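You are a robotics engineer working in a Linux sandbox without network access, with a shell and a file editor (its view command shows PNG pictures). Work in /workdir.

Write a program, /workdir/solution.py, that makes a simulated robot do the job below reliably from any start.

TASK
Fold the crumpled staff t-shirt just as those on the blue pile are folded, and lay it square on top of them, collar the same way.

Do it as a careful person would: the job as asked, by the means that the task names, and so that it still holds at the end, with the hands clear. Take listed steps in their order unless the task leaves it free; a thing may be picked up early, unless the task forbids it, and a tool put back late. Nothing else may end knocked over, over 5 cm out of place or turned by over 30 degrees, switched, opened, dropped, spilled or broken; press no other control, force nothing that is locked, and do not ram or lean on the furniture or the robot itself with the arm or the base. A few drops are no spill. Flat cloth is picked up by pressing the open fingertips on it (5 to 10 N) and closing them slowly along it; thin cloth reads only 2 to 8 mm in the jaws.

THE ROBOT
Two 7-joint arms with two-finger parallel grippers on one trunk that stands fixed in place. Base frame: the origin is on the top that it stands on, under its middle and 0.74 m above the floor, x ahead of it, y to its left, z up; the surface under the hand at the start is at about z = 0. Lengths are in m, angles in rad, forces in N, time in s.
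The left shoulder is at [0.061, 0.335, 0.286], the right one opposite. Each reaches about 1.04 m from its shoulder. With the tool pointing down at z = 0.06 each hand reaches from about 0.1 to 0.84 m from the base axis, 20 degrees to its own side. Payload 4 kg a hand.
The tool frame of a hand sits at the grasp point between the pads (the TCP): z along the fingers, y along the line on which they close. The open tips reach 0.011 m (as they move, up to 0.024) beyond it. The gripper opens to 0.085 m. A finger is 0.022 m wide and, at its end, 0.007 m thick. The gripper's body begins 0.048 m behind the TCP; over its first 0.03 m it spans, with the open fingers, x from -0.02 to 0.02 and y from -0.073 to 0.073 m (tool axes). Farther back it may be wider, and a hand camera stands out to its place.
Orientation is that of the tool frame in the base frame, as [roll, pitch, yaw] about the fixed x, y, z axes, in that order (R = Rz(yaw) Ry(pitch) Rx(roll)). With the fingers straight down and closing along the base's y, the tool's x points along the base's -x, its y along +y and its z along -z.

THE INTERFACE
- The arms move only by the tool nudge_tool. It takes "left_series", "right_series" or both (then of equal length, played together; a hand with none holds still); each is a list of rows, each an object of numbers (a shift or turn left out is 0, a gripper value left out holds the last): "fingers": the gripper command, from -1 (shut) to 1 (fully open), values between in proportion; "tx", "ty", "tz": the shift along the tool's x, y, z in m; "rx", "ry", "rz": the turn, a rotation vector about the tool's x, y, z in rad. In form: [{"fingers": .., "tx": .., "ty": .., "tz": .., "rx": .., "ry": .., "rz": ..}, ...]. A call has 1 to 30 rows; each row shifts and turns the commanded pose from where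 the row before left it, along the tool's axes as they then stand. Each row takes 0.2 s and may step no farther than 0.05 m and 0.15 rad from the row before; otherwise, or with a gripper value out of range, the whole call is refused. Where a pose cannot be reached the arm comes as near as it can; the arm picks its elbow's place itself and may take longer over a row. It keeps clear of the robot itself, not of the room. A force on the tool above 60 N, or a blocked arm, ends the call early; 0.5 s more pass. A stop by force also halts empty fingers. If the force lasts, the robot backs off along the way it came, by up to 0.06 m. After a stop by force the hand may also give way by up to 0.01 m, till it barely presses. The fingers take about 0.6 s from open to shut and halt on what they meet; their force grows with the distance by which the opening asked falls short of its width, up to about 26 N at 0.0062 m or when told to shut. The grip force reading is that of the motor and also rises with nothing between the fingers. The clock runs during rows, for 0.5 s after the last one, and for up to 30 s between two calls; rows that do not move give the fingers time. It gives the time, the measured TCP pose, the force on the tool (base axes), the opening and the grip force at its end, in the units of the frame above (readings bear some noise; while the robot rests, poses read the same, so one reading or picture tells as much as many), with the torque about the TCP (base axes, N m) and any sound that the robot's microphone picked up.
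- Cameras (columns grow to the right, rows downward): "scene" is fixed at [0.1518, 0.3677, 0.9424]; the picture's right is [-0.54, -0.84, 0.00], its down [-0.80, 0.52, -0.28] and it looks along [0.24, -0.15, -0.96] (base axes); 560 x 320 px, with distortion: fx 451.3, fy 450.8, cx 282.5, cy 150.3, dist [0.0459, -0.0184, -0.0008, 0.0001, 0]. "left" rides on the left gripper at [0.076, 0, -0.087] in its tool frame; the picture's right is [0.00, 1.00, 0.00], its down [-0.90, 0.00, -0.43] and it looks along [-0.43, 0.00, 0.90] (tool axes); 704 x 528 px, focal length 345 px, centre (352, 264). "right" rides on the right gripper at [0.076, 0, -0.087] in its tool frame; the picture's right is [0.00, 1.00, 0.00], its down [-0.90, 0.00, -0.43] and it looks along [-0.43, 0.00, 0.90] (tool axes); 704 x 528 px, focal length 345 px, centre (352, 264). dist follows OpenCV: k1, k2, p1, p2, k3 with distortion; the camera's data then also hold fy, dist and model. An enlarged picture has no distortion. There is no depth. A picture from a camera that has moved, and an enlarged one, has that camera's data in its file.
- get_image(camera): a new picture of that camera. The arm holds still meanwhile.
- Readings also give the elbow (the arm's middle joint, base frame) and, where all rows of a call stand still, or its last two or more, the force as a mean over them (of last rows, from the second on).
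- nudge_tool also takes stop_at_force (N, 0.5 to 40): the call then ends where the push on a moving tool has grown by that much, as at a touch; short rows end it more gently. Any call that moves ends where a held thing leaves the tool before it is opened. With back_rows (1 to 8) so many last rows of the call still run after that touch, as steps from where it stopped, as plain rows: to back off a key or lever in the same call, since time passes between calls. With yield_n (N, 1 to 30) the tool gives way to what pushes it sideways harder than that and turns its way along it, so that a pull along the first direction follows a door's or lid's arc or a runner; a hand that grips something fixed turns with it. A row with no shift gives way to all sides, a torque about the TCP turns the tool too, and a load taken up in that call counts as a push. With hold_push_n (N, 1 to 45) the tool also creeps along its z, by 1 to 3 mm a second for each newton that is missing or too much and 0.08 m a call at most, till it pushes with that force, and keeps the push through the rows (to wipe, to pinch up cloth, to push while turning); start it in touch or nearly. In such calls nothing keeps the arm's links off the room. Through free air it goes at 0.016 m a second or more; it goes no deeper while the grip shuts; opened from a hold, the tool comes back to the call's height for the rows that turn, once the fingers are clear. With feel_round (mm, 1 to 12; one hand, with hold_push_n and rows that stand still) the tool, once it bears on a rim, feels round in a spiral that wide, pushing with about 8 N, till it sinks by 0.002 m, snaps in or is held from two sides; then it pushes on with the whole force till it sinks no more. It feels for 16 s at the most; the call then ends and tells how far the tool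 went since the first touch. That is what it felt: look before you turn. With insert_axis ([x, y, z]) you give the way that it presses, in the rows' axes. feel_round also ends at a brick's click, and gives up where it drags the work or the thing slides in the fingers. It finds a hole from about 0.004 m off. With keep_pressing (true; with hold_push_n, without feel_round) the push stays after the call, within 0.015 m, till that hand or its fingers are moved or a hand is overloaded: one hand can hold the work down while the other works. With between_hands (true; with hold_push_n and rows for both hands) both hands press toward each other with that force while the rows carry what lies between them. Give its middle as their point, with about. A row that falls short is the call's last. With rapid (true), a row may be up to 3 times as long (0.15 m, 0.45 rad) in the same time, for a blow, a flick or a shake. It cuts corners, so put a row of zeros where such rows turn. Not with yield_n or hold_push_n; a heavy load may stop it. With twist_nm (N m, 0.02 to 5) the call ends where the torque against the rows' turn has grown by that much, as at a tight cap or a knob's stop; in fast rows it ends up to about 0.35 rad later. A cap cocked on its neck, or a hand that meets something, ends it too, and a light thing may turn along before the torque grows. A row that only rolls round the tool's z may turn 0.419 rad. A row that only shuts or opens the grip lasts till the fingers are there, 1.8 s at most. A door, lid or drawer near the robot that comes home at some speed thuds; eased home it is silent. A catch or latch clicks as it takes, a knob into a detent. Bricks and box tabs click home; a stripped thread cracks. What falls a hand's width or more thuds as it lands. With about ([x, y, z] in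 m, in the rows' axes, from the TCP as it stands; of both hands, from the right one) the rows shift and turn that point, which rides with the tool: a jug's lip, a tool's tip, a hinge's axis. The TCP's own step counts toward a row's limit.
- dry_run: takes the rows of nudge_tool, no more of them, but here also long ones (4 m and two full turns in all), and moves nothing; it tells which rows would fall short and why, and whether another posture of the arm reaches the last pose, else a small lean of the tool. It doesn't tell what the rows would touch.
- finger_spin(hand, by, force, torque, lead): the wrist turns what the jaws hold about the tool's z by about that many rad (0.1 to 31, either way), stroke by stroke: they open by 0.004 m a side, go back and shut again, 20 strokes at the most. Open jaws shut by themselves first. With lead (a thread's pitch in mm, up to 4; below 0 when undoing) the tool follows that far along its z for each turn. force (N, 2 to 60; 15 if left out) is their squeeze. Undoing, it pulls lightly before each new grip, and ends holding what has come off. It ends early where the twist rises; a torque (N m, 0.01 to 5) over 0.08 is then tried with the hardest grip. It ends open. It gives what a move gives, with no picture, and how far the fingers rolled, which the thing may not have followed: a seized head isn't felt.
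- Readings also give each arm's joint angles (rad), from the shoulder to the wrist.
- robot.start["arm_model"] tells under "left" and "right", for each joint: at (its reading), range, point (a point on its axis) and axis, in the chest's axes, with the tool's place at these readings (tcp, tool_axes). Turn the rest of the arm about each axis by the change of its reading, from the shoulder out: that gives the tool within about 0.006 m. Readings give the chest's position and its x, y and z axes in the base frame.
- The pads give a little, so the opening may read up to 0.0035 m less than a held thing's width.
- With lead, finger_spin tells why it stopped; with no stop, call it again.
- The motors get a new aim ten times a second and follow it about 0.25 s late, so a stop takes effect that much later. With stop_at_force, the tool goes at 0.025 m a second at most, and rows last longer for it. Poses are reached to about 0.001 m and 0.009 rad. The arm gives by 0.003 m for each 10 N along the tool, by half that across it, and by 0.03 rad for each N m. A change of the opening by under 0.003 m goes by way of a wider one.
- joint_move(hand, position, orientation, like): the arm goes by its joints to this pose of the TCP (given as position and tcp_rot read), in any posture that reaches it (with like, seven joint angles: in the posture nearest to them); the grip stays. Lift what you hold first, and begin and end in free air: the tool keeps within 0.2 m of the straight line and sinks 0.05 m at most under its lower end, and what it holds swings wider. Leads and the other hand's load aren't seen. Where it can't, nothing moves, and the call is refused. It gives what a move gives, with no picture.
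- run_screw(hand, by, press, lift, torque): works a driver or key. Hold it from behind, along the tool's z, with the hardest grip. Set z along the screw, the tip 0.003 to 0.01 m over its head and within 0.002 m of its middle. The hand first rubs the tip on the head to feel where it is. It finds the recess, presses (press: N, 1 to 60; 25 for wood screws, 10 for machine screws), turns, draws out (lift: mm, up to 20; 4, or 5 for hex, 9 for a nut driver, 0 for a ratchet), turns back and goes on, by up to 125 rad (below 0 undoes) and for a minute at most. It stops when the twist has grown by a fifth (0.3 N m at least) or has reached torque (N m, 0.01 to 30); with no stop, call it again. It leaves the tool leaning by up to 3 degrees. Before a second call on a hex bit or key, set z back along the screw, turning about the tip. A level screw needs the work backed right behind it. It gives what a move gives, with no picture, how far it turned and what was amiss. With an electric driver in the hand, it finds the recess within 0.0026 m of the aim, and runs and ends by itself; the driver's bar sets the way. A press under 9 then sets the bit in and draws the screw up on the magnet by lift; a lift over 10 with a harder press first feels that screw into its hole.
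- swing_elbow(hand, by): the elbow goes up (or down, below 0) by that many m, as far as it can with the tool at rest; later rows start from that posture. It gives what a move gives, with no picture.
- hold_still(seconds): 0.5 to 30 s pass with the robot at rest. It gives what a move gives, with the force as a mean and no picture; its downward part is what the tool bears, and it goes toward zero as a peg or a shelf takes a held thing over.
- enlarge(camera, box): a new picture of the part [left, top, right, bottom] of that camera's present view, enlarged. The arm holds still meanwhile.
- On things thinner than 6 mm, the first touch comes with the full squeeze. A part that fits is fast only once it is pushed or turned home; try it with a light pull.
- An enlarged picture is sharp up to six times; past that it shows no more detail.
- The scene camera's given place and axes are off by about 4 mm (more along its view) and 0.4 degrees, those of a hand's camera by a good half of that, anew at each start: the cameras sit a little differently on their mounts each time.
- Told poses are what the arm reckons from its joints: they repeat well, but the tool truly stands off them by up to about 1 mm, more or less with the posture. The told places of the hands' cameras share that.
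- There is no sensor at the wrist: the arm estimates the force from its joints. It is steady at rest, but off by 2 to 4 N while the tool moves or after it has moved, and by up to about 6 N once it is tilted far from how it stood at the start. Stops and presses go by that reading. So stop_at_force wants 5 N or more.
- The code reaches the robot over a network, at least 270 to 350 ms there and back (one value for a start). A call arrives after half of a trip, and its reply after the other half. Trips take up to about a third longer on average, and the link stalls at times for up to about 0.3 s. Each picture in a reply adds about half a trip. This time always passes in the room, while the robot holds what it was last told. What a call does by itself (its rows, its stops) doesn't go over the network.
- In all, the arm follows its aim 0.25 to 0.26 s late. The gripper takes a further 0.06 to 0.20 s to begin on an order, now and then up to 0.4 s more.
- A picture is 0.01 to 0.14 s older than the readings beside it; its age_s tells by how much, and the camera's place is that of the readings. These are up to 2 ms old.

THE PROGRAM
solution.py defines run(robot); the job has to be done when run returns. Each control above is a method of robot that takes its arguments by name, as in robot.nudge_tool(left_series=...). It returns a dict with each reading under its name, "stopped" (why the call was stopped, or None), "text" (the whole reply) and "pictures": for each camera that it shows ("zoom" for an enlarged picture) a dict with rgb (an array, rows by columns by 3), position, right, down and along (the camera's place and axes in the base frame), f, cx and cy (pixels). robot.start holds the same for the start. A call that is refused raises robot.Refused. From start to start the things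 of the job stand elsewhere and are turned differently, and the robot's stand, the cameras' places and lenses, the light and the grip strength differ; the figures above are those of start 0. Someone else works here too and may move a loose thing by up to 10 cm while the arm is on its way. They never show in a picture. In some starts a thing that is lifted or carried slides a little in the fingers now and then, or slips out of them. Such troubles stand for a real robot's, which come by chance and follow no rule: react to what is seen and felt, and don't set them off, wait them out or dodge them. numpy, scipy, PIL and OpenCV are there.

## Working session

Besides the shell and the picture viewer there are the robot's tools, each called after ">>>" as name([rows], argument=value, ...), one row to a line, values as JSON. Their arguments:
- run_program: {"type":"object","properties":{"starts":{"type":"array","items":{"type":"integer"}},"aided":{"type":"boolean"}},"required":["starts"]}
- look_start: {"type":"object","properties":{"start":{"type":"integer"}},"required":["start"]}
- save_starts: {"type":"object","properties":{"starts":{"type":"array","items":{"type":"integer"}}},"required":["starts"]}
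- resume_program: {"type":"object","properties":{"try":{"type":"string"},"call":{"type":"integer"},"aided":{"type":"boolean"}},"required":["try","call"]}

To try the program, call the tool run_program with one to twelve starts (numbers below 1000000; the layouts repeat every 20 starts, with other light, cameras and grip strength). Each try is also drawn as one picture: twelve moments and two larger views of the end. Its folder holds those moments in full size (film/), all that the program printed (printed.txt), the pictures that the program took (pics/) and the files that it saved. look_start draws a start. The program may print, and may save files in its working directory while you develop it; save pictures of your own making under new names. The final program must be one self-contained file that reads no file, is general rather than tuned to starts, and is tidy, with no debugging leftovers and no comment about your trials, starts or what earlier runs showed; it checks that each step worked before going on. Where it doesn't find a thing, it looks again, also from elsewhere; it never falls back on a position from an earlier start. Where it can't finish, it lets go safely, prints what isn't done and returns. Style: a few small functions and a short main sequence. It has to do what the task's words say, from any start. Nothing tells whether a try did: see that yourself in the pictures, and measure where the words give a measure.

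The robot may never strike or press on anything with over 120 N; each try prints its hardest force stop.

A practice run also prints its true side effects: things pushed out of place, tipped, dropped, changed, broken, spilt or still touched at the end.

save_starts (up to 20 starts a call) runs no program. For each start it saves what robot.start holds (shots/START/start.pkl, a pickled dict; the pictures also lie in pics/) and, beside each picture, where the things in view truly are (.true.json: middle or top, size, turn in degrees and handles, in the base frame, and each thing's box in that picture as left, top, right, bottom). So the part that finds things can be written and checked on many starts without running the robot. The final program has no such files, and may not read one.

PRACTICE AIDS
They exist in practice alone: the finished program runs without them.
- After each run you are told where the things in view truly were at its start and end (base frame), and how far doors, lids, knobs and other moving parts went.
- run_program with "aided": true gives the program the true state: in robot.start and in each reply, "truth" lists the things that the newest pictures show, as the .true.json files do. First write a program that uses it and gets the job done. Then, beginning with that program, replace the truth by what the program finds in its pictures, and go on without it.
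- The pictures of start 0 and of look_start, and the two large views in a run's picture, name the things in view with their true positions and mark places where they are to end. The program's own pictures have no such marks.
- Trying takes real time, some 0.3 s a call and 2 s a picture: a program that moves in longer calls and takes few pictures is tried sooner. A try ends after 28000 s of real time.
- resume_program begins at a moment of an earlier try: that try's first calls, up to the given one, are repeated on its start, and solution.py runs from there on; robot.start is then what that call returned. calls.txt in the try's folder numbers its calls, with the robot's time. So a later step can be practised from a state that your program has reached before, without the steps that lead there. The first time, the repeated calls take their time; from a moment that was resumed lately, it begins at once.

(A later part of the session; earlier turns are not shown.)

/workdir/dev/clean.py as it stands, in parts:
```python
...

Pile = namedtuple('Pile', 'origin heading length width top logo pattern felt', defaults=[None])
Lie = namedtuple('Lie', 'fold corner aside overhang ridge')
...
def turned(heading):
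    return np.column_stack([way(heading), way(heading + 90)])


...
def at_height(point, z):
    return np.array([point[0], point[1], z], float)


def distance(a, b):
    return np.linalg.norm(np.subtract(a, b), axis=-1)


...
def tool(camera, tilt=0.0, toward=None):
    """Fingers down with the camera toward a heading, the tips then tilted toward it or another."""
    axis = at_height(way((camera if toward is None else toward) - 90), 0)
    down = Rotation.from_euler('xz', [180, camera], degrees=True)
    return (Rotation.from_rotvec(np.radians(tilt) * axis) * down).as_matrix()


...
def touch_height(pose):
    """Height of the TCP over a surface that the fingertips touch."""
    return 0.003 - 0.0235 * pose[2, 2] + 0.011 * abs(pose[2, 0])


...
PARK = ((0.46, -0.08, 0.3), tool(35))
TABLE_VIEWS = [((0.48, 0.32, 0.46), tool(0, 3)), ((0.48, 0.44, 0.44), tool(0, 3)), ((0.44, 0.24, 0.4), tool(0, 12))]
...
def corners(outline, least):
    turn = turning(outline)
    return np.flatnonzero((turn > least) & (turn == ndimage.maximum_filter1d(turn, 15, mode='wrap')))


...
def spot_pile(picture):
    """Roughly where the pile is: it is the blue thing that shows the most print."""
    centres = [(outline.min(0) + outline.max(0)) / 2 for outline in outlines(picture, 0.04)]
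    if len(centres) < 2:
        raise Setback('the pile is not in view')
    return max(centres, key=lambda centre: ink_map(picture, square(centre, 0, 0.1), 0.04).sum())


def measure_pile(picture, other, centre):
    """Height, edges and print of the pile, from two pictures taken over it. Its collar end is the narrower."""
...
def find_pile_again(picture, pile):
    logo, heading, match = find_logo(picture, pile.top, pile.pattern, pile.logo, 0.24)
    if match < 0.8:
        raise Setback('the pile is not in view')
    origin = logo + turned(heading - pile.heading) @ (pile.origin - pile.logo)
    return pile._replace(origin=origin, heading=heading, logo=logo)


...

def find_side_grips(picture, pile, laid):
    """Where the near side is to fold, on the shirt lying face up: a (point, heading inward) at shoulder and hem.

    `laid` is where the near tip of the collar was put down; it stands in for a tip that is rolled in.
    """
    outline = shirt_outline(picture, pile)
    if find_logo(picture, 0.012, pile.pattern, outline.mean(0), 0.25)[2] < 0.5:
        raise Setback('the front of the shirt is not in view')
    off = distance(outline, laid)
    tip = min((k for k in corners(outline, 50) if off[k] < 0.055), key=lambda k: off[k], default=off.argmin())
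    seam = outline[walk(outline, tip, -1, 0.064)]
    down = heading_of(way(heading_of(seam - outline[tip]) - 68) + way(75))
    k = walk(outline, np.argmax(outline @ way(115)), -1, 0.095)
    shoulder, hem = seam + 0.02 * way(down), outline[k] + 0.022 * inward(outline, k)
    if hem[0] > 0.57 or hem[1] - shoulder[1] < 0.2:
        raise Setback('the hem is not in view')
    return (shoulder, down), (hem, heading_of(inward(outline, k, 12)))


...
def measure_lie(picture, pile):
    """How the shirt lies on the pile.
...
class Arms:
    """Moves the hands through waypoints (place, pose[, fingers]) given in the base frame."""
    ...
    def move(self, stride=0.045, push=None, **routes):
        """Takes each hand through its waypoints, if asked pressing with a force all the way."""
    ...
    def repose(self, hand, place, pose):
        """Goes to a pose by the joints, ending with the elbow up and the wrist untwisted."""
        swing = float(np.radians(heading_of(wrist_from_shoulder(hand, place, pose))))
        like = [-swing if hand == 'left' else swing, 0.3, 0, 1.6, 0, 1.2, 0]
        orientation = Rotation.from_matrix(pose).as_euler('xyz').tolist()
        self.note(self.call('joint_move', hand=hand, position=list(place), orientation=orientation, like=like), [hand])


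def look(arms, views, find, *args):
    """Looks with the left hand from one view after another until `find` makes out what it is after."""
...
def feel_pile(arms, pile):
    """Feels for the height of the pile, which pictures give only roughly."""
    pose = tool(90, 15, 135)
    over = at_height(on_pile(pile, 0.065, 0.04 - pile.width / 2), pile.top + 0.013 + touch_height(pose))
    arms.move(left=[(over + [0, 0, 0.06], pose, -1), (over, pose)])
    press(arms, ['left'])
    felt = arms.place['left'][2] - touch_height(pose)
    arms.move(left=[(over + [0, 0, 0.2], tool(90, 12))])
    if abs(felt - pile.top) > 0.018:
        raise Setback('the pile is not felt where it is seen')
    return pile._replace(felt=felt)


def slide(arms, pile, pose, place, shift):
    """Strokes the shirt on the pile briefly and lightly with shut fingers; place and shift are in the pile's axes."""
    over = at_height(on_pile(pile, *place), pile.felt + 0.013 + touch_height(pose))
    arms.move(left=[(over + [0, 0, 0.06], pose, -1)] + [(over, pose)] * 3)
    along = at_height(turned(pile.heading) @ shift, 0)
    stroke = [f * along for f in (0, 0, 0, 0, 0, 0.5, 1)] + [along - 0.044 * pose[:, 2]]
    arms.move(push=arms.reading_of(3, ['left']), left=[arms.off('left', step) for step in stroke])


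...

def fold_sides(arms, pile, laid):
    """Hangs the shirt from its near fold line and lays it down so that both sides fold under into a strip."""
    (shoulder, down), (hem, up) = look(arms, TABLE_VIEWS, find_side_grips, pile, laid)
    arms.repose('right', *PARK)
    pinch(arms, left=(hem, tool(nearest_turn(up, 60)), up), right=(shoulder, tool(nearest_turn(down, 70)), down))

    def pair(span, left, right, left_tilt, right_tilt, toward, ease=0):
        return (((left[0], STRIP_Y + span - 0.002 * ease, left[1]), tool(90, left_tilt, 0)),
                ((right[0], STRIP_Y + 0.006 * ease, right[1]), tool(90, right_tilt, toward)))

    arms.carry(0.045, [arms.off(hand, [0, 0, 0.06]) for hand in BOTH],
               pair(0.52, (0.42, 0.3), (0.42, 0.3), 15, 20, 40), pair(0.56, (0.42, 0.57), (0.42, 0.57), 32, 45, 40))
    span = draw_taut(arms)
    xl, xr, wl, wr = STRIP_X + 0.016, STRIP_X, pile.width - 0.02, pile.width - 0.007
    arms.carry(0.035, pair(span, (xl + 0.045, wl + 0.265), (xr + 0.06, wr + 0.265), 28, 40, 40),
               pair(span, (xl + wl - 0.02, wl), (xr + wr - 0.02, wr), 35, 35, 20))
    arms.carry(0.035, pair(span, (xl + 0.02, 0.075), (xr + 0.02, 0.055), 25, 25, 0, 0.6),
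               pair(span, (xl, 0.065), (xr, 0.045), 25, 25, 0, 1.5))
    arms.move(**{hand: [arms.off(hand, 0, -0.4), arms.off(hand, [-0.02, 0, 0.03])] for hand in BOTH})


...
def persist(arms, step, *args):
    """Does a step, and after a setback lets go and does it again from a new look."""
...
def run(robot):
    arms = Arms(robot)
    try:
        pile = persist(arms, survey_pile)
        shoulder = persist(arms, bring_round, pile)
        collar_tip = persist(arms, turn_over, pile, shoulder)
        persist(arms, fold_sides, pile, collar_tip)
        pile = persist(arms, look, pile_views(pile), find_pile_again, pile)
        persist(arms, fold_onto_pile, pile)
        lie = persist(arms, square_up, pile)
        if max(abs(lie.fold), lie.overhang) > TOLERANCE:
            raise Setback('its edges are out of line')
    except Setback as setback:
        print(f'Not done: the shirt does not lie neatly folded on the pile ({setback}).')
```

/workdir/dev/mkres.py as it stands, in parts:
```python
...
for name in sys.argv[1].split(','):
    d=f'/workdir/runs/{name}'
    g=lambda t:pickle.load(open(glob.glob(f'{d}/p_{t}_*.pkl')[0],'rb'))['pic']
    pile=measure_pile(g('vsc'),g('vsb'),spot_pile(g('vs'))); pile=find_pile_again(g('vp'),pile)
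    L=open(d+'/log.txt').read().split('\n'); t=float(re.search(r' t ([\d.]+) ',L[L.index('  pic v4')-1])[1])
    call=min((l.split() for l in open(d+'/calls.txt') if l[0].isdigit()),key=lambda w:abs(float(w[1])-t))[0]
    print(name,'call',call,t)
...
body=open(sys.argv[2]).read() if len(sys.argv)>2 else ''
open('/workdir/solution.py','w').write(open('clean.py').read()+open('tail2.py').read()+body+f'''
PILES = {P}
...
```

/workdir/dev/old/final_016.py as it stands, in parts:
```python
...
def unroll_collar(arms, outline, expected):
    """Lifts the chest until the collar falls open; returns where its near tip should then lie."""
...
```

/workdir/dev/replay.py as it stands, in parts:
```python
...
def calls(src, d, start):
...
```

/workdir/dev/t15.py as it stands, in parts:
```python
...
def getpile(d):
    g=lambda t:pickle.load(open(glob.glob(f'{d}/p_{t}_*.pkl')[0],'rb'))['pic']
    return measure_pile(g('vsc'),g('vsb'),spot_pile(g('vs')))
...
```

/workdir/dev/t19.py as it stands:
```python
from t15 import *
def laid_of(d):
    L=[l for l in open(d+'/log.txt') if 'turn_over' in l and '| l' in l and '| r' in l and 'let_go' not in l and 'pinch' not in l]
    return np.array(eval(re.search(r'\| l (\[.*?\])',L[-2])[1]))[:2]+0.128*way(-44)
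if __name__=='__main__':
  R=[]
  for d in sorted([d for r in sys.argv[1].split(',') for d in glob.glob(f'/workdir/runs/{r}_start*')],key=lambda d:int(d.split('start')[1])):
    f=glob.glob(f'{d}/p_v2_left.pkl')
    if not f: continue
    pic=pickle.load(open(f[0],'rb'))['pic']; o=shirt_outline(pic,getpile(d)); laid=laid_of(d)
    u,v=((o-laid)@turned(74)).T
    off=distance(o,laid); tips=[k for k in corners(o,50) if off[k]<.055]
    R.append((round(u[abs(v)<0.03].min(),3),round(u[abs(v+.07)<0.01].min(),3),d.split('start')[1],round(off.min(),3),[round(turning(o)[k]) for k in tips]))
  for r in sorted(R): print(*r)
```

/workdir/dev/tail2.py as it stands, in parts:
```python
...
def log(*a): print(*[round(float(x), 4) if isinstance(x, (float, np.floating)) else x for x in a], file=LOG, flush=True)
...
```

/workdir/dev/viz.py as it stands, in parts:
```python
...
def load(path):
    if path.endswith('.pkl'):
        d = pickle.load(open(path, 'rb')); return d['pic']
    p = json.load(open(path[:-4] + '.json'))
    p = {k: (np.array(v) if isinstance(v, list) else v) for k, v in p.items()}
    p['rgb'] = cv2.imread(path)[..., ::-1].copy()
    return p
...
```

View /workdir/dev/o.png

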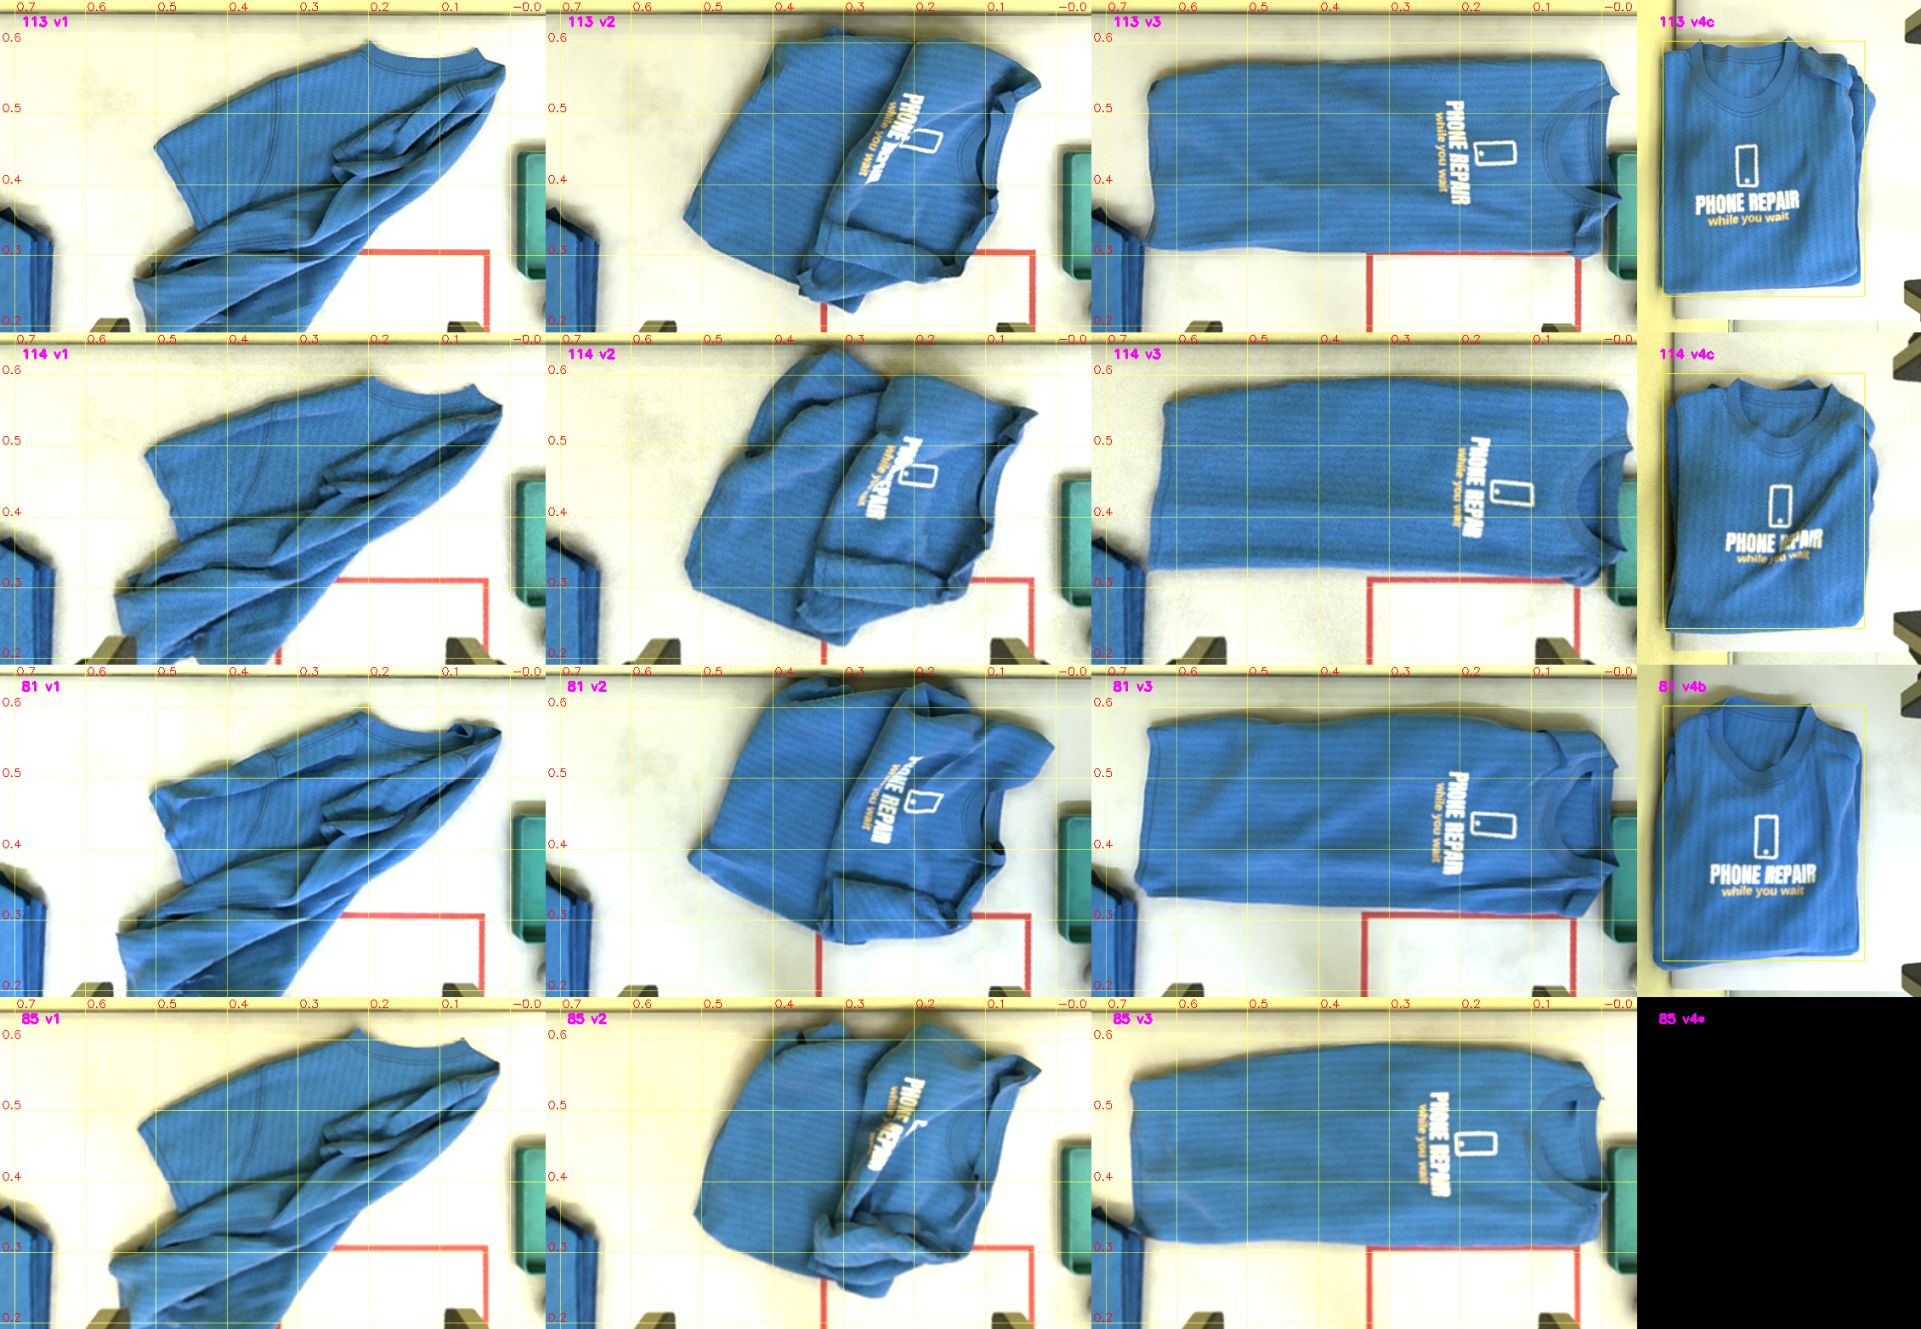

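```bash
cd /workdir/dev; python3 t19.py 039,042 | tail -5; cat > mkun.py <<'E'
import sys,re,numpy as np
from t19 import *
P={}
for name in sys.argv[1].split(','):
    d=f'/workdir/runs/{name}'; pile=getpile(d); laid=laid_of(d)
    L=open(d+'/log.txt').read().split('\n'); t=float(re.search(r' t ([\d.]+) ',L[L.index('  pic v2')-1])[1])
    call=min((l.split() for l in open(d+'/calls.txt') if l[0].isdigit()),key=lambda w:abs(float(w[1])-t))[0]
    print(name,'call',call,t,laid); P[t]=laid.tolist()
open('/workdir/solution.py','w').write(open('clean.py').read()+open('tail2.py').read()+open(sys.argv[2]).read()+f'''
LAID = {P}
def run(robot):
    arms = Arms(robot)
    fold_sides(arms, np.array(LAID[min(LAID, key=lambda t: abs(t - robot.start['t']))]))
''')
E
cat > ov3.py <<'E'

def fold_sides(arms, laid):
    look(arms, TABLE_VIEWS, dict)
    arms.repose('right', *PARK)
    pose = tool(74)
    for aside in (0.03, -0.05):
        start, end = (at_height(laid + turned(74) @ [along, aside], touch_height(pose) + 0.003) for along in (0.08, -0.015))
        arms.move(right=[(start + [0, 0, 0.05], pose, 0), (start, pose)])
        arms.move(0.02, right=[(end, pose), (end + [0, 0, 0.04], pose)])
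        look(arms, TABLE_VIEWS, dict)
E
python3 mkun.py 036_start113,036_start114 ov3.py
```

```text
0.009 0.025 127 0.019 [71]
0.009 0.046 142 0.02 [75]
0.013 0.031 141 0.014 [55]
0.018 0.044 117 0.018 [75]
0.027 0.046 122 0.028 [71]
036_start113 call 36 95.0 [0.379 0.054]
036_start114 call 36 94.4 [0.386 0.051]
```

>>> resume_program(try="036_start113", call=36)

```text
start 113: the program ran to its end; ended at 127 s after 13 calls; force stops 0; side effects: none; picture: runs/046_start113/film.png
truly, at the start (base frame, m): crumpled staff t-shirt middle [0.268, 0.446, 0.022], its own corners (two of the hem, then the upper outer ends) [[0.164, 0.546, 0.002], [0.148, 0.414, 0.001], [0.157, 0.561, 0.025], [0.356, 0.45, 0.027]], the middle of its top edge [0.479, 0.534, 0.002], 27% lying open; folded staff t-shirt middle [0.195, 0.802, 0.029], turned -89.0 degrees; folded staff t-shirt middle [0.201, 0.794, 0.009], turned -91.0 degrees
truly, at the end (base frame, m): crumpled staff t-shirt middle [0.449, 0.245, 0.016], its own corners (two of the hem, then the upper outer ends) [[0.616, 0.306, 0.002], [0.36, 0.522, 0.002], [0.314, 0.316, 0.036], [0.507, 0.222, 0.035]], the middle of its top edge [0.447, 0.04, 0.002], 42% lying open
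```

```bash
cd /workdir/dev; d=$(ls -d ../runs/* | tail -1); echo $d; cut -c1-110 $d/log.txt; python3 t4.py $(basename $d | cut -c1-3) 'v2,v2b,v2c' all 0.0012 1
```

```text
../runs/046_start113
  [__init__/<module>] real 594 t 95.0 | l [0.4798, 0.322, 0.461] F [-0.2, 1.0, -1.4] o 0.0851 q [0.1, 0.2, 0.1
  [look/fold_sides] real 595 t 96.2 | l [0.4809, 0.3193, 0.4585] F [-0.9, 1.1, -0.7] o 0.0851 q [0.1, 0.2, 0.1
  pic v2
  [repose/fold_sides] real 609 t 107.2 | r [0.4599, -0.0802, 0.2998] F [1.4, 0.2, 0.6] o 0.038 q [0.6, 0.4, 0.
  [fold_sides/<module>] real 618 t 110.3 | r [0.3702, 0.1376, 0.029] F [0.0, 0.8, -0.2] o 0.0432 q [0.9, 0.9, 
  [fold_sides/<module>] real 637 t 112.7 | r [0.3467, 0.0478, 0.0701] F [-0.5, 0.2, 0.4] o 0.0432 q [0.8, 0.7,
  [look/fold_sides] real 640 t 115.3 | r [0.4586, -0.0803, 0.3008] F [0.7, 0.2, 0.3] o 0.0432 q [0.6, 0.4, 0.0
  [look/fold_sides] real 642 t 116.5 | l [0.48, 0.3198, 0.4602] F [-0.9, 0.2, 0.0] o 0.0851 q [0.1, 0.2, 0.1, 
  pic v2b
  [fold_sides/<module>] real 650 t 119.6 | r [0.4492, 0.1178, 0.0284] F [0.2, -0.2, -0.4] o 0.0432 q [0.8, 1.0
  [fold_sides/<module>] real 664 t 122.1 | r [0.4228, 0.0255, 0.0704] F [0.3, 1.1, -0.6] o 0.0432 q [0.7, 0.7,
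  [look/fold_sides] real 668 t 125.1 | r [0.4608, -0.079, 0.2987] F [0.5, 0.0, -0.1] o 0.0432 q [0.6, 0.4, 0.0
  [look/fold_sides] real 669 t 126.3 | l [0.4801, 0.3198, 0.4601] F [-1.6, 0.0, 0.7] o 0.0851 q [0.1, 0.2, 0.1
  pic v2c
```

View /workdir/dev/o.png

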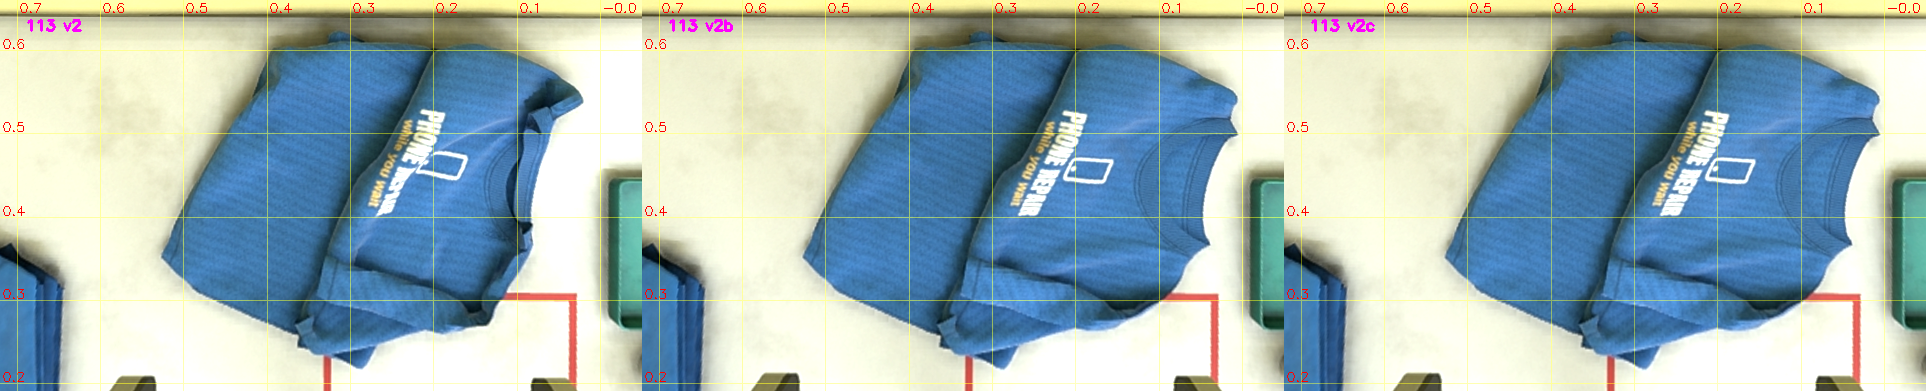

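```bash
cd /workdir/dev; python3 - <<'E'
s=open('clean.py').read()
s=s.replace('''def find_side_grips(picture, pile, laid):
    """Where the near side is to fold, on the shirt lying face up: a (point, heading inward) at shoulder and hem.

    `laid` is where the near tip of the collar was put down; it stands in for a tip that is rolled in.
    """
''','''def near_tip(outline, laid):
    """The index of the collar's tip that was laid at a point, and whether it shows as a corner."""
    off = distance(outline, laid)
    tips = [k for k in corners(outline, 50) if off[k] < 0.055]
    return min(tips, key=lambda k: off[k], default=off.argmin()), bool(tips)


def find_side_grips(picture, pile, laid):
    """Where the near side is to fold, on the shirt lying face up: a (point, heading inward) at shoulder and hem."""
''')
s=s.replace('''    off = distance(outline, laid)
    tip = min((k for k in corners(outline, 50) if off[k] < 0.055), key=lambda k: off[k], default=off.argmin())
''','''    tip, _ = near_tip(outline, laid)
''')
s=s.replace('''def fold_sides(arms, pile, laid):''','''def unroll_collar(arms, pile, laid):
    """Brushes the collar outward if its edge has rolled in."""
    _, shows = near_tip(look(arms, TABLE_VIEWS, shirt_outline, pile), laid)
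    if not shows:
        pose = tool(74)
        start, end = (at_height(laid + turned(74) @ [u, 0.027], touch_height(pose) + 0.003) for u in (0.083, -0.015))
        arms.repose('right', *PARK)
        arms.move(right=[(start + [0, 0, 0.05], pose, 0), (start, pose)])
        arms.move(0.02, right=[(end, pose), (end + [0, 0, 0.04], pose)])


def fold_sides(arms, pile, laid):''')
s=s.replace('''        persist(arms, fold_sides, pile, collar_tip)
''','''        persist(arms, unroll_collar, pile, collar_tip)
        persist(arms, fold_sides, pile, collar_tip)
''')
s=s.replace("Pile = namedtuple('Pile', 'origin heading length width top logo pattern felt', defaults=[None])",
"Pile = namedtuple('Pile', 'origin heading length width top logo pattern felt_top', defaults=[None])")
s=s.replace("pile.felt +","pile.felt_top +").replace("_replace(felt=felt)","_replace(felt_top=felt)")
open('clean.py','w').write(s)
E
awk 'length>120' clean.py; cat mock.py | head -70; ls ../runs/042_start130/pics; cat ../runs/042_start130/pics/$(ls ../runs/042_start130/pics | grep json | tail -1)
```

```text
"""Kinematic stand-in for the robot: checks rows, reach and clearances."""
import sys, pickle, numpy as np, os, copy
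sys.path.insert(0, '/workdir/dev')
from scipy.spatial.transform import Rotation as Rot
import kin
def seg(a, b, n=8): return a + np.linspace(0, 1, n)[:, None] * (b - a)
def spheres(h, q):
    P, R, pts, _ = kin.fk(h, q)
    out = [(seg(pts[0] * [1, 1, 0], pts[1], 6), .05, 'base'), (seg(pts[1], pts[3]), .052, 'upper'), (seg(pts[3], pts[5]), .045, 'fore'),
           (seg(pts[5], P - R[:, 2] * .09), .042, 'wrist'), ((P + R @ [.076, 0, -.087])[None], .025, 'cam'), ((P + R @ [.06, 0, -.16])[None], .035, 'vis'),
           ((P + R @ [-.045, 0, -.11])[None], .022, 'plug'), (seg(P - R[:, 2] * .06, P - R[:, 2] * .03, 2), .02, 'finger')]
    return out
BOXES = dict(mast=((-.08, -.04, 0), (.05, .04, .35)), pole=((-.02, -.02, 0), (.02, .02, 1.5)), bottle=((.19, -.095, 0), (.24, -.045, .12)), rack=((.18, -.3, 0), (.25, -.14, .12)),
             envelopes=((-.02, -.17, 0), (.12, -.06, .25)), shelf=((-1, .7, .42), (-.03, .95, .46)), pile=((0.01, .655, 0), (.38, .945, .04)), tray=((.275, -.36, 0), (.455, -.005, .025)))
UP = float(os.environ.get("UP", 0.07))
SRC = os.environ.get('SRC', '013_start2')
class Refused(Exception): pass
class Mock:
    Refused = Refused; fake = True
    def __init__(s, start=0):
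        s.start = pickle.load(open(f'/workdir/shots/{start}/start.pkl', 'rb'))
        s.q = {h: np.array(s.start[h + '_joint angles']) for h in ('left', 'right')}
        s.g = dict(left=1., right=1.); s.t = 0; s.calls = 0; s.verbose = False
    def reply(s, text=''):
        r = dict(stopped=None, text=text, t=round(s.t, 1), pictures={})
        for h in s.q:
            P, R, pts, _ = kin.fk(h, s.q[h])
            r[h + '_position'] = P.round(4).tolist(); r[h + '_tcp_rot'] = Rot.from_matrix(R).as_euler('xyz').round(4).tolist()
            r[h + '_force'] = (-getattr(s, 'F', 0) * R[:, 2]).tolist(); r[h + '_opening'] = max(0.004, (s.g[h] + 1) * 0.0425); r[h + '_grip_force'] = 0
            r[h + '_joint angles'] = s.q[h].round(2).tolist(); r[h + '_elbow'] = pts[3].round(3).tolist()
        return r
    def check(s, warn):
        S = {h: spheres(h, s.q[h]) for h in s.q}
        for h in S:
            for p, r, name in S[h]:
                for k, d in (('wallx', .645 - p[:, 0].max() - r), ('wally', .945 - p[:, 1].max() - r), ('table', p[:, 2].min() - r if name not in ('base', 'finger') else 1)):
                    if d < 0.01: warn[f'{h} {name} {k}'] = min(warn.get(f'{h} {name} {k}', 1), round(d, 3))
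        for h in S:
            for p, r, name in S[h]:
                for k, (lo, hi) in BOXES.items():
                    d = np.linalg.norm(np.maximum(0, np.maximum(np.array(lo) - p, p - np.array(hi))), axis=1).min() - r
                    if d < 0.01 and name != 'base': warn[f'{h} {name} {k}'] = min(warn.get(f'{h} {name} {k}', 1), round(d, 3))
            own = {n: (p, r) for p, r, n in S[h]}
            for a in ('wrist', 'cam', 'vis', 'finger'):
                for b in ('base', 'upper'):
                    d = np.linalg.norm(own[a][0][:, None] - own[b][0][None], axis=2).min() - own[a][1] - own[b][1]
                    if d < 0.02: warn[f'{h} {a}-{b}'] = min(warn.get(f'{h} {a}-{b}', 1), round(d, 3))
            lim = np.array(kin.M[h]['range'])[:, 1]
            for j in range(7):
                if abs(s.q[h][j]) > lim[j] - 0.06: warn[f'{h} j{j + 1}'] = round(s.q[h][j], 2)
            if s.q[h][3] < 0.3: warn[f'{h} straight'] = round(s.q[h][3], 2)
        for p, r, n in S['left']:
            for p2, r2, n2 in S['right']:
                d = np.linalg.norm(p[:, None] - p2[None], axis=2).min() - r - r2
                if d < 0.02: warn[f'L{n}-R{n2}'] = min(warn.get(f'L{n}-R{n2}', 1), round(d, 3))
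    def solve(s, h, p, R):
        q = s.q[h].copy(); lim = np.array(kin.M[h]['range'])
        m = 0.3; push = np.clip(lim[:, 0] + m - q, 0, None) - np.clip(q - lim[:, 1] + m, 0, None)
        P, Q, pts, axs = kin.fk(h, q); J = np.vstack([np.cross(axs, P - pts).T, axs.T]); n = np.linalg.svd(J)[2][-1]
        up = np.r_[np.cross(axs[:3], pts[3] - pts[:3])[:, 2], np.zeros(4)]
        q = q + n * np.clip(n @ (0.3 * push + UP * up), -.1, .1)
        return kin.ik(h, p, R, q)
    def nudge_tool(s, left_series=None, right_series=None, rapid=False, **kw):
        ser = {h: v for h, v in (('left', left_series), ('right', right_series)) if v}
        n = len(next(iter(ser.values()))); assert all(len(v) == n for v in ser.values()) and 1 <= n <= 30, n
        pose = {h: kin.fk(h, s.q[h])[:2] for h in ser}; warn = {}; s.calls += 1; s.F = kw.get('hold_push_n', 0)
        for i in range(n):
            for h in ser:
                row = ser[h][i]; p, R = pose[h]
                t = np.array([row.get(k, 0) for k in ('tx', 'ty', 'tz')]); w = np.array([row.get(k, 0) for k in ('rx', 'ry', 'rz')])
000_left.json
000_left.png
000_right.json
000_right.png
000_scene.json
000_scene.png
006_left.json
006_left.png
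009_left.json
009_left.png
011_left.json
011_left.png
020_left.json
020_left.png
022_left.json
022_left.png
033_left.json
033_left.png
037_left.json
037_left.png
055_left.json
055_left.png
059_left.json
059_left.png
093_left.json
093_left.png
095_left.json
095_left.png
100_left.json
100_left.png
118_left.json
118_left.png
123_left.json
123_left.png
{"position": [0.1945, 0.7937, 0.4888], "right": [1.0, 0.0018, -0.0061], "down": [0.0031, -0.9728, 0.2314], "along": [-0.0055, -0.2315, -0.9728], "f": 344.8, "cx": 352.0, "cy": 264.0, "age_s": 0.02}
```

```bash
cd /workdir/dev; cat > ev.py <<'E'
import sys,glob,json,pickle,re,numpy as np
from PIL import Image
from clean import *
for d in sorted(glob.glob(f'/workdir/runs/{sys.argv[1]}_start*'),key=lambda d:int(d.split('start')[1])):
    P=[]
    for f in sorted(glob.glob(d+'/pics/*_left.json'))[1:]:
        j=json.load(open(f)); p={k:np.array(v) if isinstance(v,list) else v for k,v in j.items()}
        p['rgb']=np.array(Image.open(f[:-4]+'png').convert('RGB')); x,y,z=p['position']
        P.append(('p' if y>.7 and z>.4 else 't' if z>.4 else 'h',p))
    kinds=''.join(k for k,_ in P); ps=[i for i,k in enumerate(kinds) if k=='p']; T={'vs':0,'vsb':ps[0],'vsc':ps[1],'v0':ps[1]+1}
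    hs=[i for i,k in enumerate(kinds) if k=='h']
    if len(hs)>1: T['v1']=hs[1]-1
    if len(ps)>2:
        T['vp']=ps[2]; T['v3']=ps[2]+1; T['v2']=ps[2]-2; T['v2a']=ps[2]-3
        for n,i in enumerate(ps[3:]): T['v4'+('','b','c','d','e','f','g','h','i')[n]]=i
    for t,i in T.items():
        if i<len(P): pickle.dump(dict(pic=P[i][1],truth=None),open(f'{d}/p_{t}_left.pkl','wb'))
    print('==',d.split('start')[1],kinds,open(d+'/printed.txt').read().strip()[:150])
    if len(ps)>3:
        g=lambda t:P[T[t]][1]
        pile=find_pile_again(g('vp'),measure_pile(g('vsc'),g('vsb'),spot_pile(g('vs'))))
        for i in ps[3:]: print('   ',np.round(np.array(measure_lie(P[i][1],pile))*[1e3,1e3,1e3,1e3,1],1))
E
cat > both.sh <<'E'
python3 t4.py $1 'v3,v4,v4*' $2 0.0016 1; cp o.png o1.png;  python3 t4.py $1 'v3,v4,v4*' $3 0.0016 1; python3 -c "
import cv2,numpy as np; I=[cv2.imread('o1.png'),cv2.imread('o.png')]; H=max(len(i) for i in I); cv2.imwrite('o.png',np.hstack([cv2.copyMakeBorder(i,0,H-len(i),0,0,0) for i in I]))"
E
sed -n 70,120p mock.py; cat clean.py tail2.py > ../solution.py; python3 mock.py 92 | tail -12
```

```text
                t = np.array([row.get(k, 0) for k in ('tx', 'ty', 'tz')]); w = np.array([row.get(k, 0) for k in ('rx', 'ry', 'rz')])
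                k = 3 if rapid else 1
                if np.linalg.norm(t) > .05 * k or (np.linalg.norm(w) > .15 * k and not (np.linalg.norm(w[:2]) < 1e-6 and abs(w[2]) < .419)): raise Refused(f'row too long {h} {i} {t} {w}')
                if 'fingers' in row: assert -1 <= row['fingers'] <= 1; s.g[h] = row['fingers']
                pose[h] = p, R = p + R @ t, R @ Rot.from_rotvec(w).as_matrix()
                s.q[h], e = s.solve(h, p, R)
                if e > .003: warn[f'{h} SHORT'] = max(warn.get(f'{h} SHORT', 0), round(e, 3))
            s.check(warn)
        s.t += n * .2 + .85
        if warn: print('   WARN call', s.calls, {k: float(v) for k, v in warn.items()})
        return s.reply()
    def joint_move(s, hand, position, orientation, like=None):
        R = Rot.from_euler('xyz', orientation).as_matrix(); best = None; ref = np.array(like if like is not None else s.q[hand])
        for k in range(20):
            q, e = kin.ik(hand, np.array(position), R, ref + (k > 0) * np.random.randn(7) * .7)
            if e < .002 and (best is None or np.abs(q - ref).sum() < np.abs(best - ref).sum()): best = q
        if best is None: raise Refused('joint_move')
        s.q[hand] = best; s.t += 3; s.calls += 1
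        return s.reply()
    def hold_still(s, seconds): s.t += seconds; s.calls += 1; return s.reply()
    def swing_elbow(s, hand, by):
        s.calls += 1; s.t += 2; p, R, pts, _ = kin.fk(hand, s.q[hand]); z0 = pts[3, 2]
        for _ in range(60):
            P, Q, pts, axs = kin.fk(hand, s.q[hand]); n = np.linalg.svd(np.vstack([np.cross(axs, P - pts).T, axs.T]))[2][-1]
            slope = n @ np.r_[np.cross(axs[:3], pts[3] - pts[:3])[:, 2], np.zeros(4)]
            if abs(slope) < 0.003 or abs(pts[3, 2] - z0) > abs(by): break
            s.q[hand], _ = kin.ik(hand, p, R, s.q[hand] + n * 0.05 * np.sign(slope * by))
        return s.reply()
    def get_image(s, camera):
        import glob, cv2
        from viz import load, project
        f, names = sys._getframe(), []
        while f: names.append(f.f_code.co_name); f = f.f_back
        get = lambda tag: load(glob.glob(f'/workdir/runs/{SRC}/p_{tag}_*.pkl')[0])
        P, R = kin.fk(camera, s.q[camera])[:2]
        if 'survey_pile' in names and P[1] < 0.6 or 'bring_round' in names: pic = get('v0')
        elif 'turn_over' in names: pic = get('v1')
        elif 'fold_sides' in names: pic = get('v2')
        elif 'fold_onto_pile' in names: pic = get('v3')
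        elif 'square_up' in names: s.n4 = getattr(s, 'n4', 0) + 1; pic = get('v4' if s.n4 < 3 else 'v5')
        else:
            pic = get('pile'); new = dict(pic, position=pic['position'] + [P[0] - .19, 0, 0]); Q = np.array([[0, .6, .039], [.4, .6, .039], [.4, 1, .039], [0, 1, .039]])
            new['rgb'] = cv2.warpPerspective(pic['rgb'], cv2.getPerspectiveTransform(*[project(p, Q).astype(np.float32) for p in (pic, new)]), (704, 528)); pic = new
        r = s.reply(); r['pictures'] = {camera: pic}; s.t += .5; s.calls += 1; return r
if __name__ == '__main__':
    os.makedirs('/tmp/mock', exist_ok=True); os.chdir('/tmp/mock')
    import warnings; warnings.simplefilter('ignore')
    src = open('/workdir/solution.py').read()
    for st in sys.argv[1:]:
        print('=== start', st); ns = {}; exec(src, ns); m = Mock(int(st)); ns['run'](m); print('sim time', round(m.t))
=== start 92
   WARN call 85 {'left cam wally': 0.009}
Not done: the shirt does not lie neatly folded on the pile (its edges are out of line).
sim time 195
```

```bash
cd /workdir/dev; cp clean.py ../solution.py; cp clean.py old/clean_047.py
```

```text
(no output)
```

>>> run_program(starts=[143,144,145,146,147,148,149,150,151,152,153,154])

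```text
start 143: the program ran to its end; ended at 263 s after 103 calls; force stops 0; side effects: none; picture: runs/047_start143/film.png
truly, at the start (base frame, m): crumpled staff t-shirt middle [0.255, 0.477, 0.021], its own corners (two of the hem, then the upper outer ends) [[0.152, 0.579, 0.002], [0.134, 0.447, 0.001], [0.146, 0.594, 0.025], [0.343, 0.48, 0.027]], the middle of its top edge [0.467, 0.563, 0.002], 26% lying open
truly, at the end (base frame, m): crumpled staff t-shirt middle [0.183, 0.813, 0.051], its own corners (two of the hem, then the upper outer ends) [[0.293, 0.877, 0.047], [0.33, 0.751, 0.043], [0.234, 0.889, 0.055], [0.247, 0.771, 0.049]], the middle of its top edge [0.365, 0.811, 0.041], 28% lying open; folded staff t-shirt middle [0.193, 0.803, 0.029], turned -88.0 degrees; folded staff t-shirt middle [0.201, 0.795, 0.009], turned -91.0 degrees

start 144: the program ran to its end; ended at 257 s after 97 calls; force stops 0; side effects: none; picture: runs/047_start144/film.png
truly, at the start (base frame, m): crumpled staff t-shirt middle [0.251, 0.463, 0.021], its own corners (two of the hem, then the upper outer ends) [[0.157, 0.573, 0.002], [0.128, 0.443, 0.001], [0.152, 0.588, 0.025], [0.339, 0.459, 0.027]], the middle of its top edge [0.469, 0.531, 0.002], 27% lying open
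truly, at the end (base frame, m): crumpled staff t-shirt middle [0.176, 0.795, 0.052], its own corners (two of the hem, then the upper outer ends) [[0.303, 0.88, 0.045], [0.323, 0.743, 0.041], [0.233, 0.851, 0.064], [0.22, 0.751, 0.05]], the middle of its top edge [0.357, 0.796, 0.041], 28% lying open; folded staff t-shirt middle [0.193, 0.803, 0.029], turned -88.0 degrees; folded staff t-shirt middle [0.201, 0.795, 0.009], turned -91.0 degrees

start 145: the program ran to its end; ended at 284 s after 115 calls; force stops 0; side effects: none; picture: runs/047_start145/film.png
truly, at the start (base frame, m): crumpled staff t-shirt middle [0.285, 0.465, 0.021], its own corners (two of the hem, then the upper outer ends) [[0.192, 0.576, 0.002], [0.162, 0.446, 0.001], [0.187, 0.591, 0.025], [0.373, 0.459, 0.027]], the middle of its top edge [0.504, 0.529, 0.002], 27% lying open
truly, at the end (base frame, m): crumpled staff t-shirt middle [0.193, 0.794, 0.052], its own corners (two of the hem, then the upper outer ends) [[0.322, 0.858, 0.049], [0.299, 0.706, 0.045], [0.264, 0.856, 0.056], [0.285, 0.77, 0.044]], the middle of its top edge [0.377, 0.78, 0.041], 29% lying open; folded staff t-shirt middle [0.193, 0.803, 0.029], turned -89.0 degrees

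start 146: the program ran to its end; ended at 260 s after 104 calls; force stops 0; side effects: none; picture: runs/047_start146/film.png
truly, at the start (base frame, m): crumpled staff t-shirt middle [0.237, 0.468, 0.021], its own corners (two of the hem, then the upper outer ends) [[0.136, 0.572, 0.002], [0.116, 0.44, 0.001], [0.13, 0.587, 0.025], [0.325, 0.469, 0.027]], the middle of its top edge [0.451, 0.549, 0.002], 27% lying open
truly, at the end (base frame, m): crumpled staff t-shirt middle [0.188, 0.793, 0.051], its own corners (two of the hem, then the upper outer ends) [[0.31, 0.858, 0.048], [0.318, 0.753, 0.047], [0.244, 0.865, 0.063], [0.227, 0.763, 0.049]], the middle of its top edge [0.37, 0.793, 0.041], 28% lying open; folded staff t-shirt middle [0.194, 0.802, 0.029], turned -89.0 degrees; folded staff t-shirt middle [0.201, 0.795, 0.009], turned -91.0 degrees

start 147: the program ran to its end; ended at 239 s after 97 calls; force stops 0; side effects: none; picture: runs/047_start147/film.png
truly, at the start (base frame, m): crumpled staff t-shirt middle [0.231, 0.472, 0.021], its own corners (two of the hem, then the upper outer ends) [[0.129, 0.575, 0.002], [0.11, 0.443, 0.001], [0.123, 0.589, 0.025], [0.319, 0.473, 0.027]], the middle of its top edge [0.444, 0.554, 0.002], 27% lying open; folded staff t-shirt middle [0.195, 0.802, 0.029], turned -89.0 degrees; folded staff t-shirt middle [0.201, 0.794, 0.009], turned -91.0 degrees
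truly, at the end (base frame, m): crumpled staff t-shirt middle [0.18, 0.811, 0.051], its own corners (two of the hem, then the upper outer ends) [[0.302, 0.859, 0.044], [0.325, 0.751, 0.041], [0.241, 0.868, 0.056], [0.244, 0.768, 0.047]], the middle of its top edge [0.376, 0.813, 0.041], 28% lying open; folded staff t-shirt middle [0.192, 0.804, 0.029], turned -89.0 degrees; folded staff t-shirt middle [0.201, 0.795, 0.009], turned -91.0 degrees

start 148: the program ran to its end; ended at 246 s after 95 calls; force stops 0; side effects: none; picture: runs/047_start148/film.png
truly, at the start (base frame, m): crumpled staff t-shirt middle [0.29, 0.446, 0.021], its own corners (two of the hem, then the upper outer ends) [[0.204, 0.563, 0.002], [0.166, 0.435, 0.001], [0.2, 0.578, 0.025], [0.377, 0.435, 0.027]], the middle of its top edge [0.513, 0.497, 0.002], 27% lying open; folded staff t-shirt middle [0.195, 0.802, 0.029], turned -89.0 degrees
truly, at the end (base frame, m): crumpled staff t-shirt middle [0.18, 0.815, 0.053], its own corners (two of the hem, then the upper outer ends) [[0.301, 0.877, 0.05], [0.296, 0.732, 0.046], [0.249, 0.863, 0.058], [0.252, 0.772, 0.044]], the middle of its top edge [0.359, 0.823, 0.041], 27% lying open; folded staff t-shirt middle [0.192, 0.804, 0.029], turned -89.0 degrees; folded staff t-shirt middle [0.2, 0.795, 0.009], turned -91.0 degrees

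start 149: the program ran to its end; ended at 284 s after 117 calls; force stops 0; side effects: none; picture: runs/047_start149/film.png
truly, at the start (base frame, m): crumpled staff t-shirt middle [0.3, 0.448, 0.021], its own corners (two of the hem, then the upper outer ends) [[0.204, 0.557, 0.002], [0.177, 0.426, 0.001], [0.199, 0.572, 0.025], [0.388, 0.444, 0.027]], the middle of its top edge [0.517, 0.518, 0.002], 26% lying open; folded staff t-shirt middle [0.195, 0.802, 0.029], turned -89.0 degrees; folded staff t-shirt middle [0.201, 0.794, 0.009], turned -91.0 degrees
truly, at the end (base frame, m): crumpled staff t-shirt middle [0.178, 0.8, 0.051], its own corners (two of the hem, then the upper outer ends) [[0.301, 0.841, 0.048], [0.323, 0.748, 0.044], [0.239, 0.855, 0.057], [0.229, 0.739, 0.065]], the middle of its top edge [0.351, 0.791, 0.041], 27% lying open; folded staff t-shirt middle [0.193, 0.804, 0.029], turned -89.0 degrees; folded staff t-shirt middle [0.2, 0.795, 0.009], turned -91.0 degrees

start 150: the program ran to its end; ended at 236 s after 92 calls; force stops 0; side effects: none; picture: runs/047_start150/film.png
truly, at the start (base frame, m): crumpled staff t-shirt middle [0.279, 0.462, 0.021], its own corners (two of the hem, then the upper outer ends) [[0.176, 0.563, 0.002], [0.158, 0.432, 0.001], [0.169, 0.578, 0.025], [0.367, 0.465, 0.027]], the middle of its top edge [0.491, 0.548, 0.002], 27% lying open
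truly, at the end (base frame, m): crumpled staff t-shirt middle [0.179, 0.799, 0.052], its own corners (two of the hem, then the upper outer ends) [[0.323, 0.842, 0.049], [0.308, 0.766, 0.045], [0.252, 0.87, 0.054], [0.218, 0.779, 0.049]], the middle of its top edge [0.354, 0.794, 0.041], 28% lying open; folded staff t-shirt middle [0.195, 0.802, 0.029], turned -89.0 degrees; folded staff t-shirt middle [0.201, 0.794, 0.009], turned -91.0 degrees

start 151: the program ran to its end; ended at 240 s after 90 calls; force stops 0; side effects: none; picture: runs/047_start151/film.png
truly, at the start (base frame, m): crumpled staff t-shirt middle [0.265, 0.445, 0.021], its own corners (two of the hem, then the upper outer ends) [[0.173, 0.557, 0.002], [0.141, 0.428, 0.001], [0.168, 0.572, 0.025], [0.353, 0.439, 0.027]], the middle of its top edge [0.485, 0.508, 0.002], 26% lying open
truly, at the end (base frame, m): crumpled staff t-shirt middle [0.186, 0.823, 0.052], its own corners (two of the hem, then the upper outer ends) [[0.309, 0.868, 0.051], [0.309, 0.752, 0.048], [0.26, 0.9, 0.064], [0.27, 0.759, 0.051]], the middle of its top edge [0.366, 0.827, 0.041], 26% lying open; folded staff t-shirt middle [0.195, 0.802, 0.029], turned -89.0 degrees; folded staff t-shirt middle [0.201, 0.794, 0.009], turned -91.0 degrees

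start 152: the program ran to its end; ended at 247 s after 96 calls; force stops 0; side effects: none; picture: runs/047_start152/film.png
truly, at the start (base frame, m): crumpled staff t-shirt middle [0.269, 0.48, 0.021], its own corners (two of the hem, then the upper outer ends) [[0.168, 0.584, 0.002], [0.148, 0.453, 0.001], [0.162, 0.599, 0.025], [0.357, 0.481, 0.027]], the middle of its top edge [0.483, 0.561, 0.002], 27% lying open; folded staff t-shirt middle [0.195, 0.802, 0.029], turned -89.0 degrees; folded staff t-shirt middle [0.201, 0.794, 0.009], turned -91.0 degrees
truly, at the end (base frame, m): crumpled staff t-shirt middle [0.179, 0.801, 0.051], its own corners (two of the hem, then the upper outer ends) [[0.308, 0.89, 0.048], [0.323, 0.75, 0.047], [0.241, 0.864, 0.052], [0.247, 0.748, 0.049]], the middle of its top edge [0.356, 0.787, 0.041], 29% lying open; folded staff t-shirt middle [0.195, 0.802, 0.029], turned -89.0 degrees; folded staff t-shirt middle [0.201, 0.794, 0.009], turned -91.0 degrees

start 153: the program ran to its end; ended at 278 s after 112 calls; force stops 0; side effects: none; picture: runs/047_start153/film.png
truly, at the start (base frame, m): crumpled staff t-shirt middle [0.268, 0.446, 0.022], its own corners (two of the hem, then the upper outer ends) [[0.164, 0.546, 0.002], [0.148, 0.414, 0.001], [0.157, 0.561, 0.025], [0.356, 0.45, 0.027]], the middle of its top edge [0.479, 0.534, 0.002], 27% lying open
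truly, at the end (base frame, m): crumpled staff t-shirt middle [0.183, 0.803, 0.052], its own corners (two of the hem, then the upper outer ends) [[0.326, 0.894, 0.05], [0.32, 0.753, 0.051], [0.24, 0.881, 0.05], [0.213, 0.774, 0.053]], the middle of its top edge [0.355, 0.794, 0.041], 28% lying open; folded staff t-shirt middle [0.195, 0.802, 0.029], turned -89.0 degrees; folded staff t-shirt middle [0.201, 0.794, 0.009], turned -91.0 degrees

start 154: the program ran to its end; ended at 257 s after 104 calls; force stops 0; side effects: none; picture: runs/047_start154/film.png
truly, at the start (base frame, m): crumpled staff t-shirt middle [0.295, 0.473, 0.021], its own corners (two of the hem, then the upper outer ends) [[0.196, 0.579, 0.002], [0.173, 0.448, 0.001], [0.191, 0.594, 0.025], [0.383, 0.472, 0.027]], the middle of its top edge [0.51, 0.549, 0.002], 27% lying open
truly, at the end (base frame, m): crumpled staff t-shirt middle [0.188, 0.816, 0.051], its own corners (two of the hem, then the upper outer ends) [[0.289, 0.896, 0.058], [0.298, 0.742, 0.052], [0.256, 0.879, 0.057], [0.269, 0.764, 0.05]], the middle of its top edge [0.378, 0.813, 0.04], 28% lying open; folded staff t-shirt middle [0.192, 0.804, 0.029], turned -88.0 degrees; folded staff t-shirt middle [0.201, 0.795, 0.009], turned -91.0 degrees
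```

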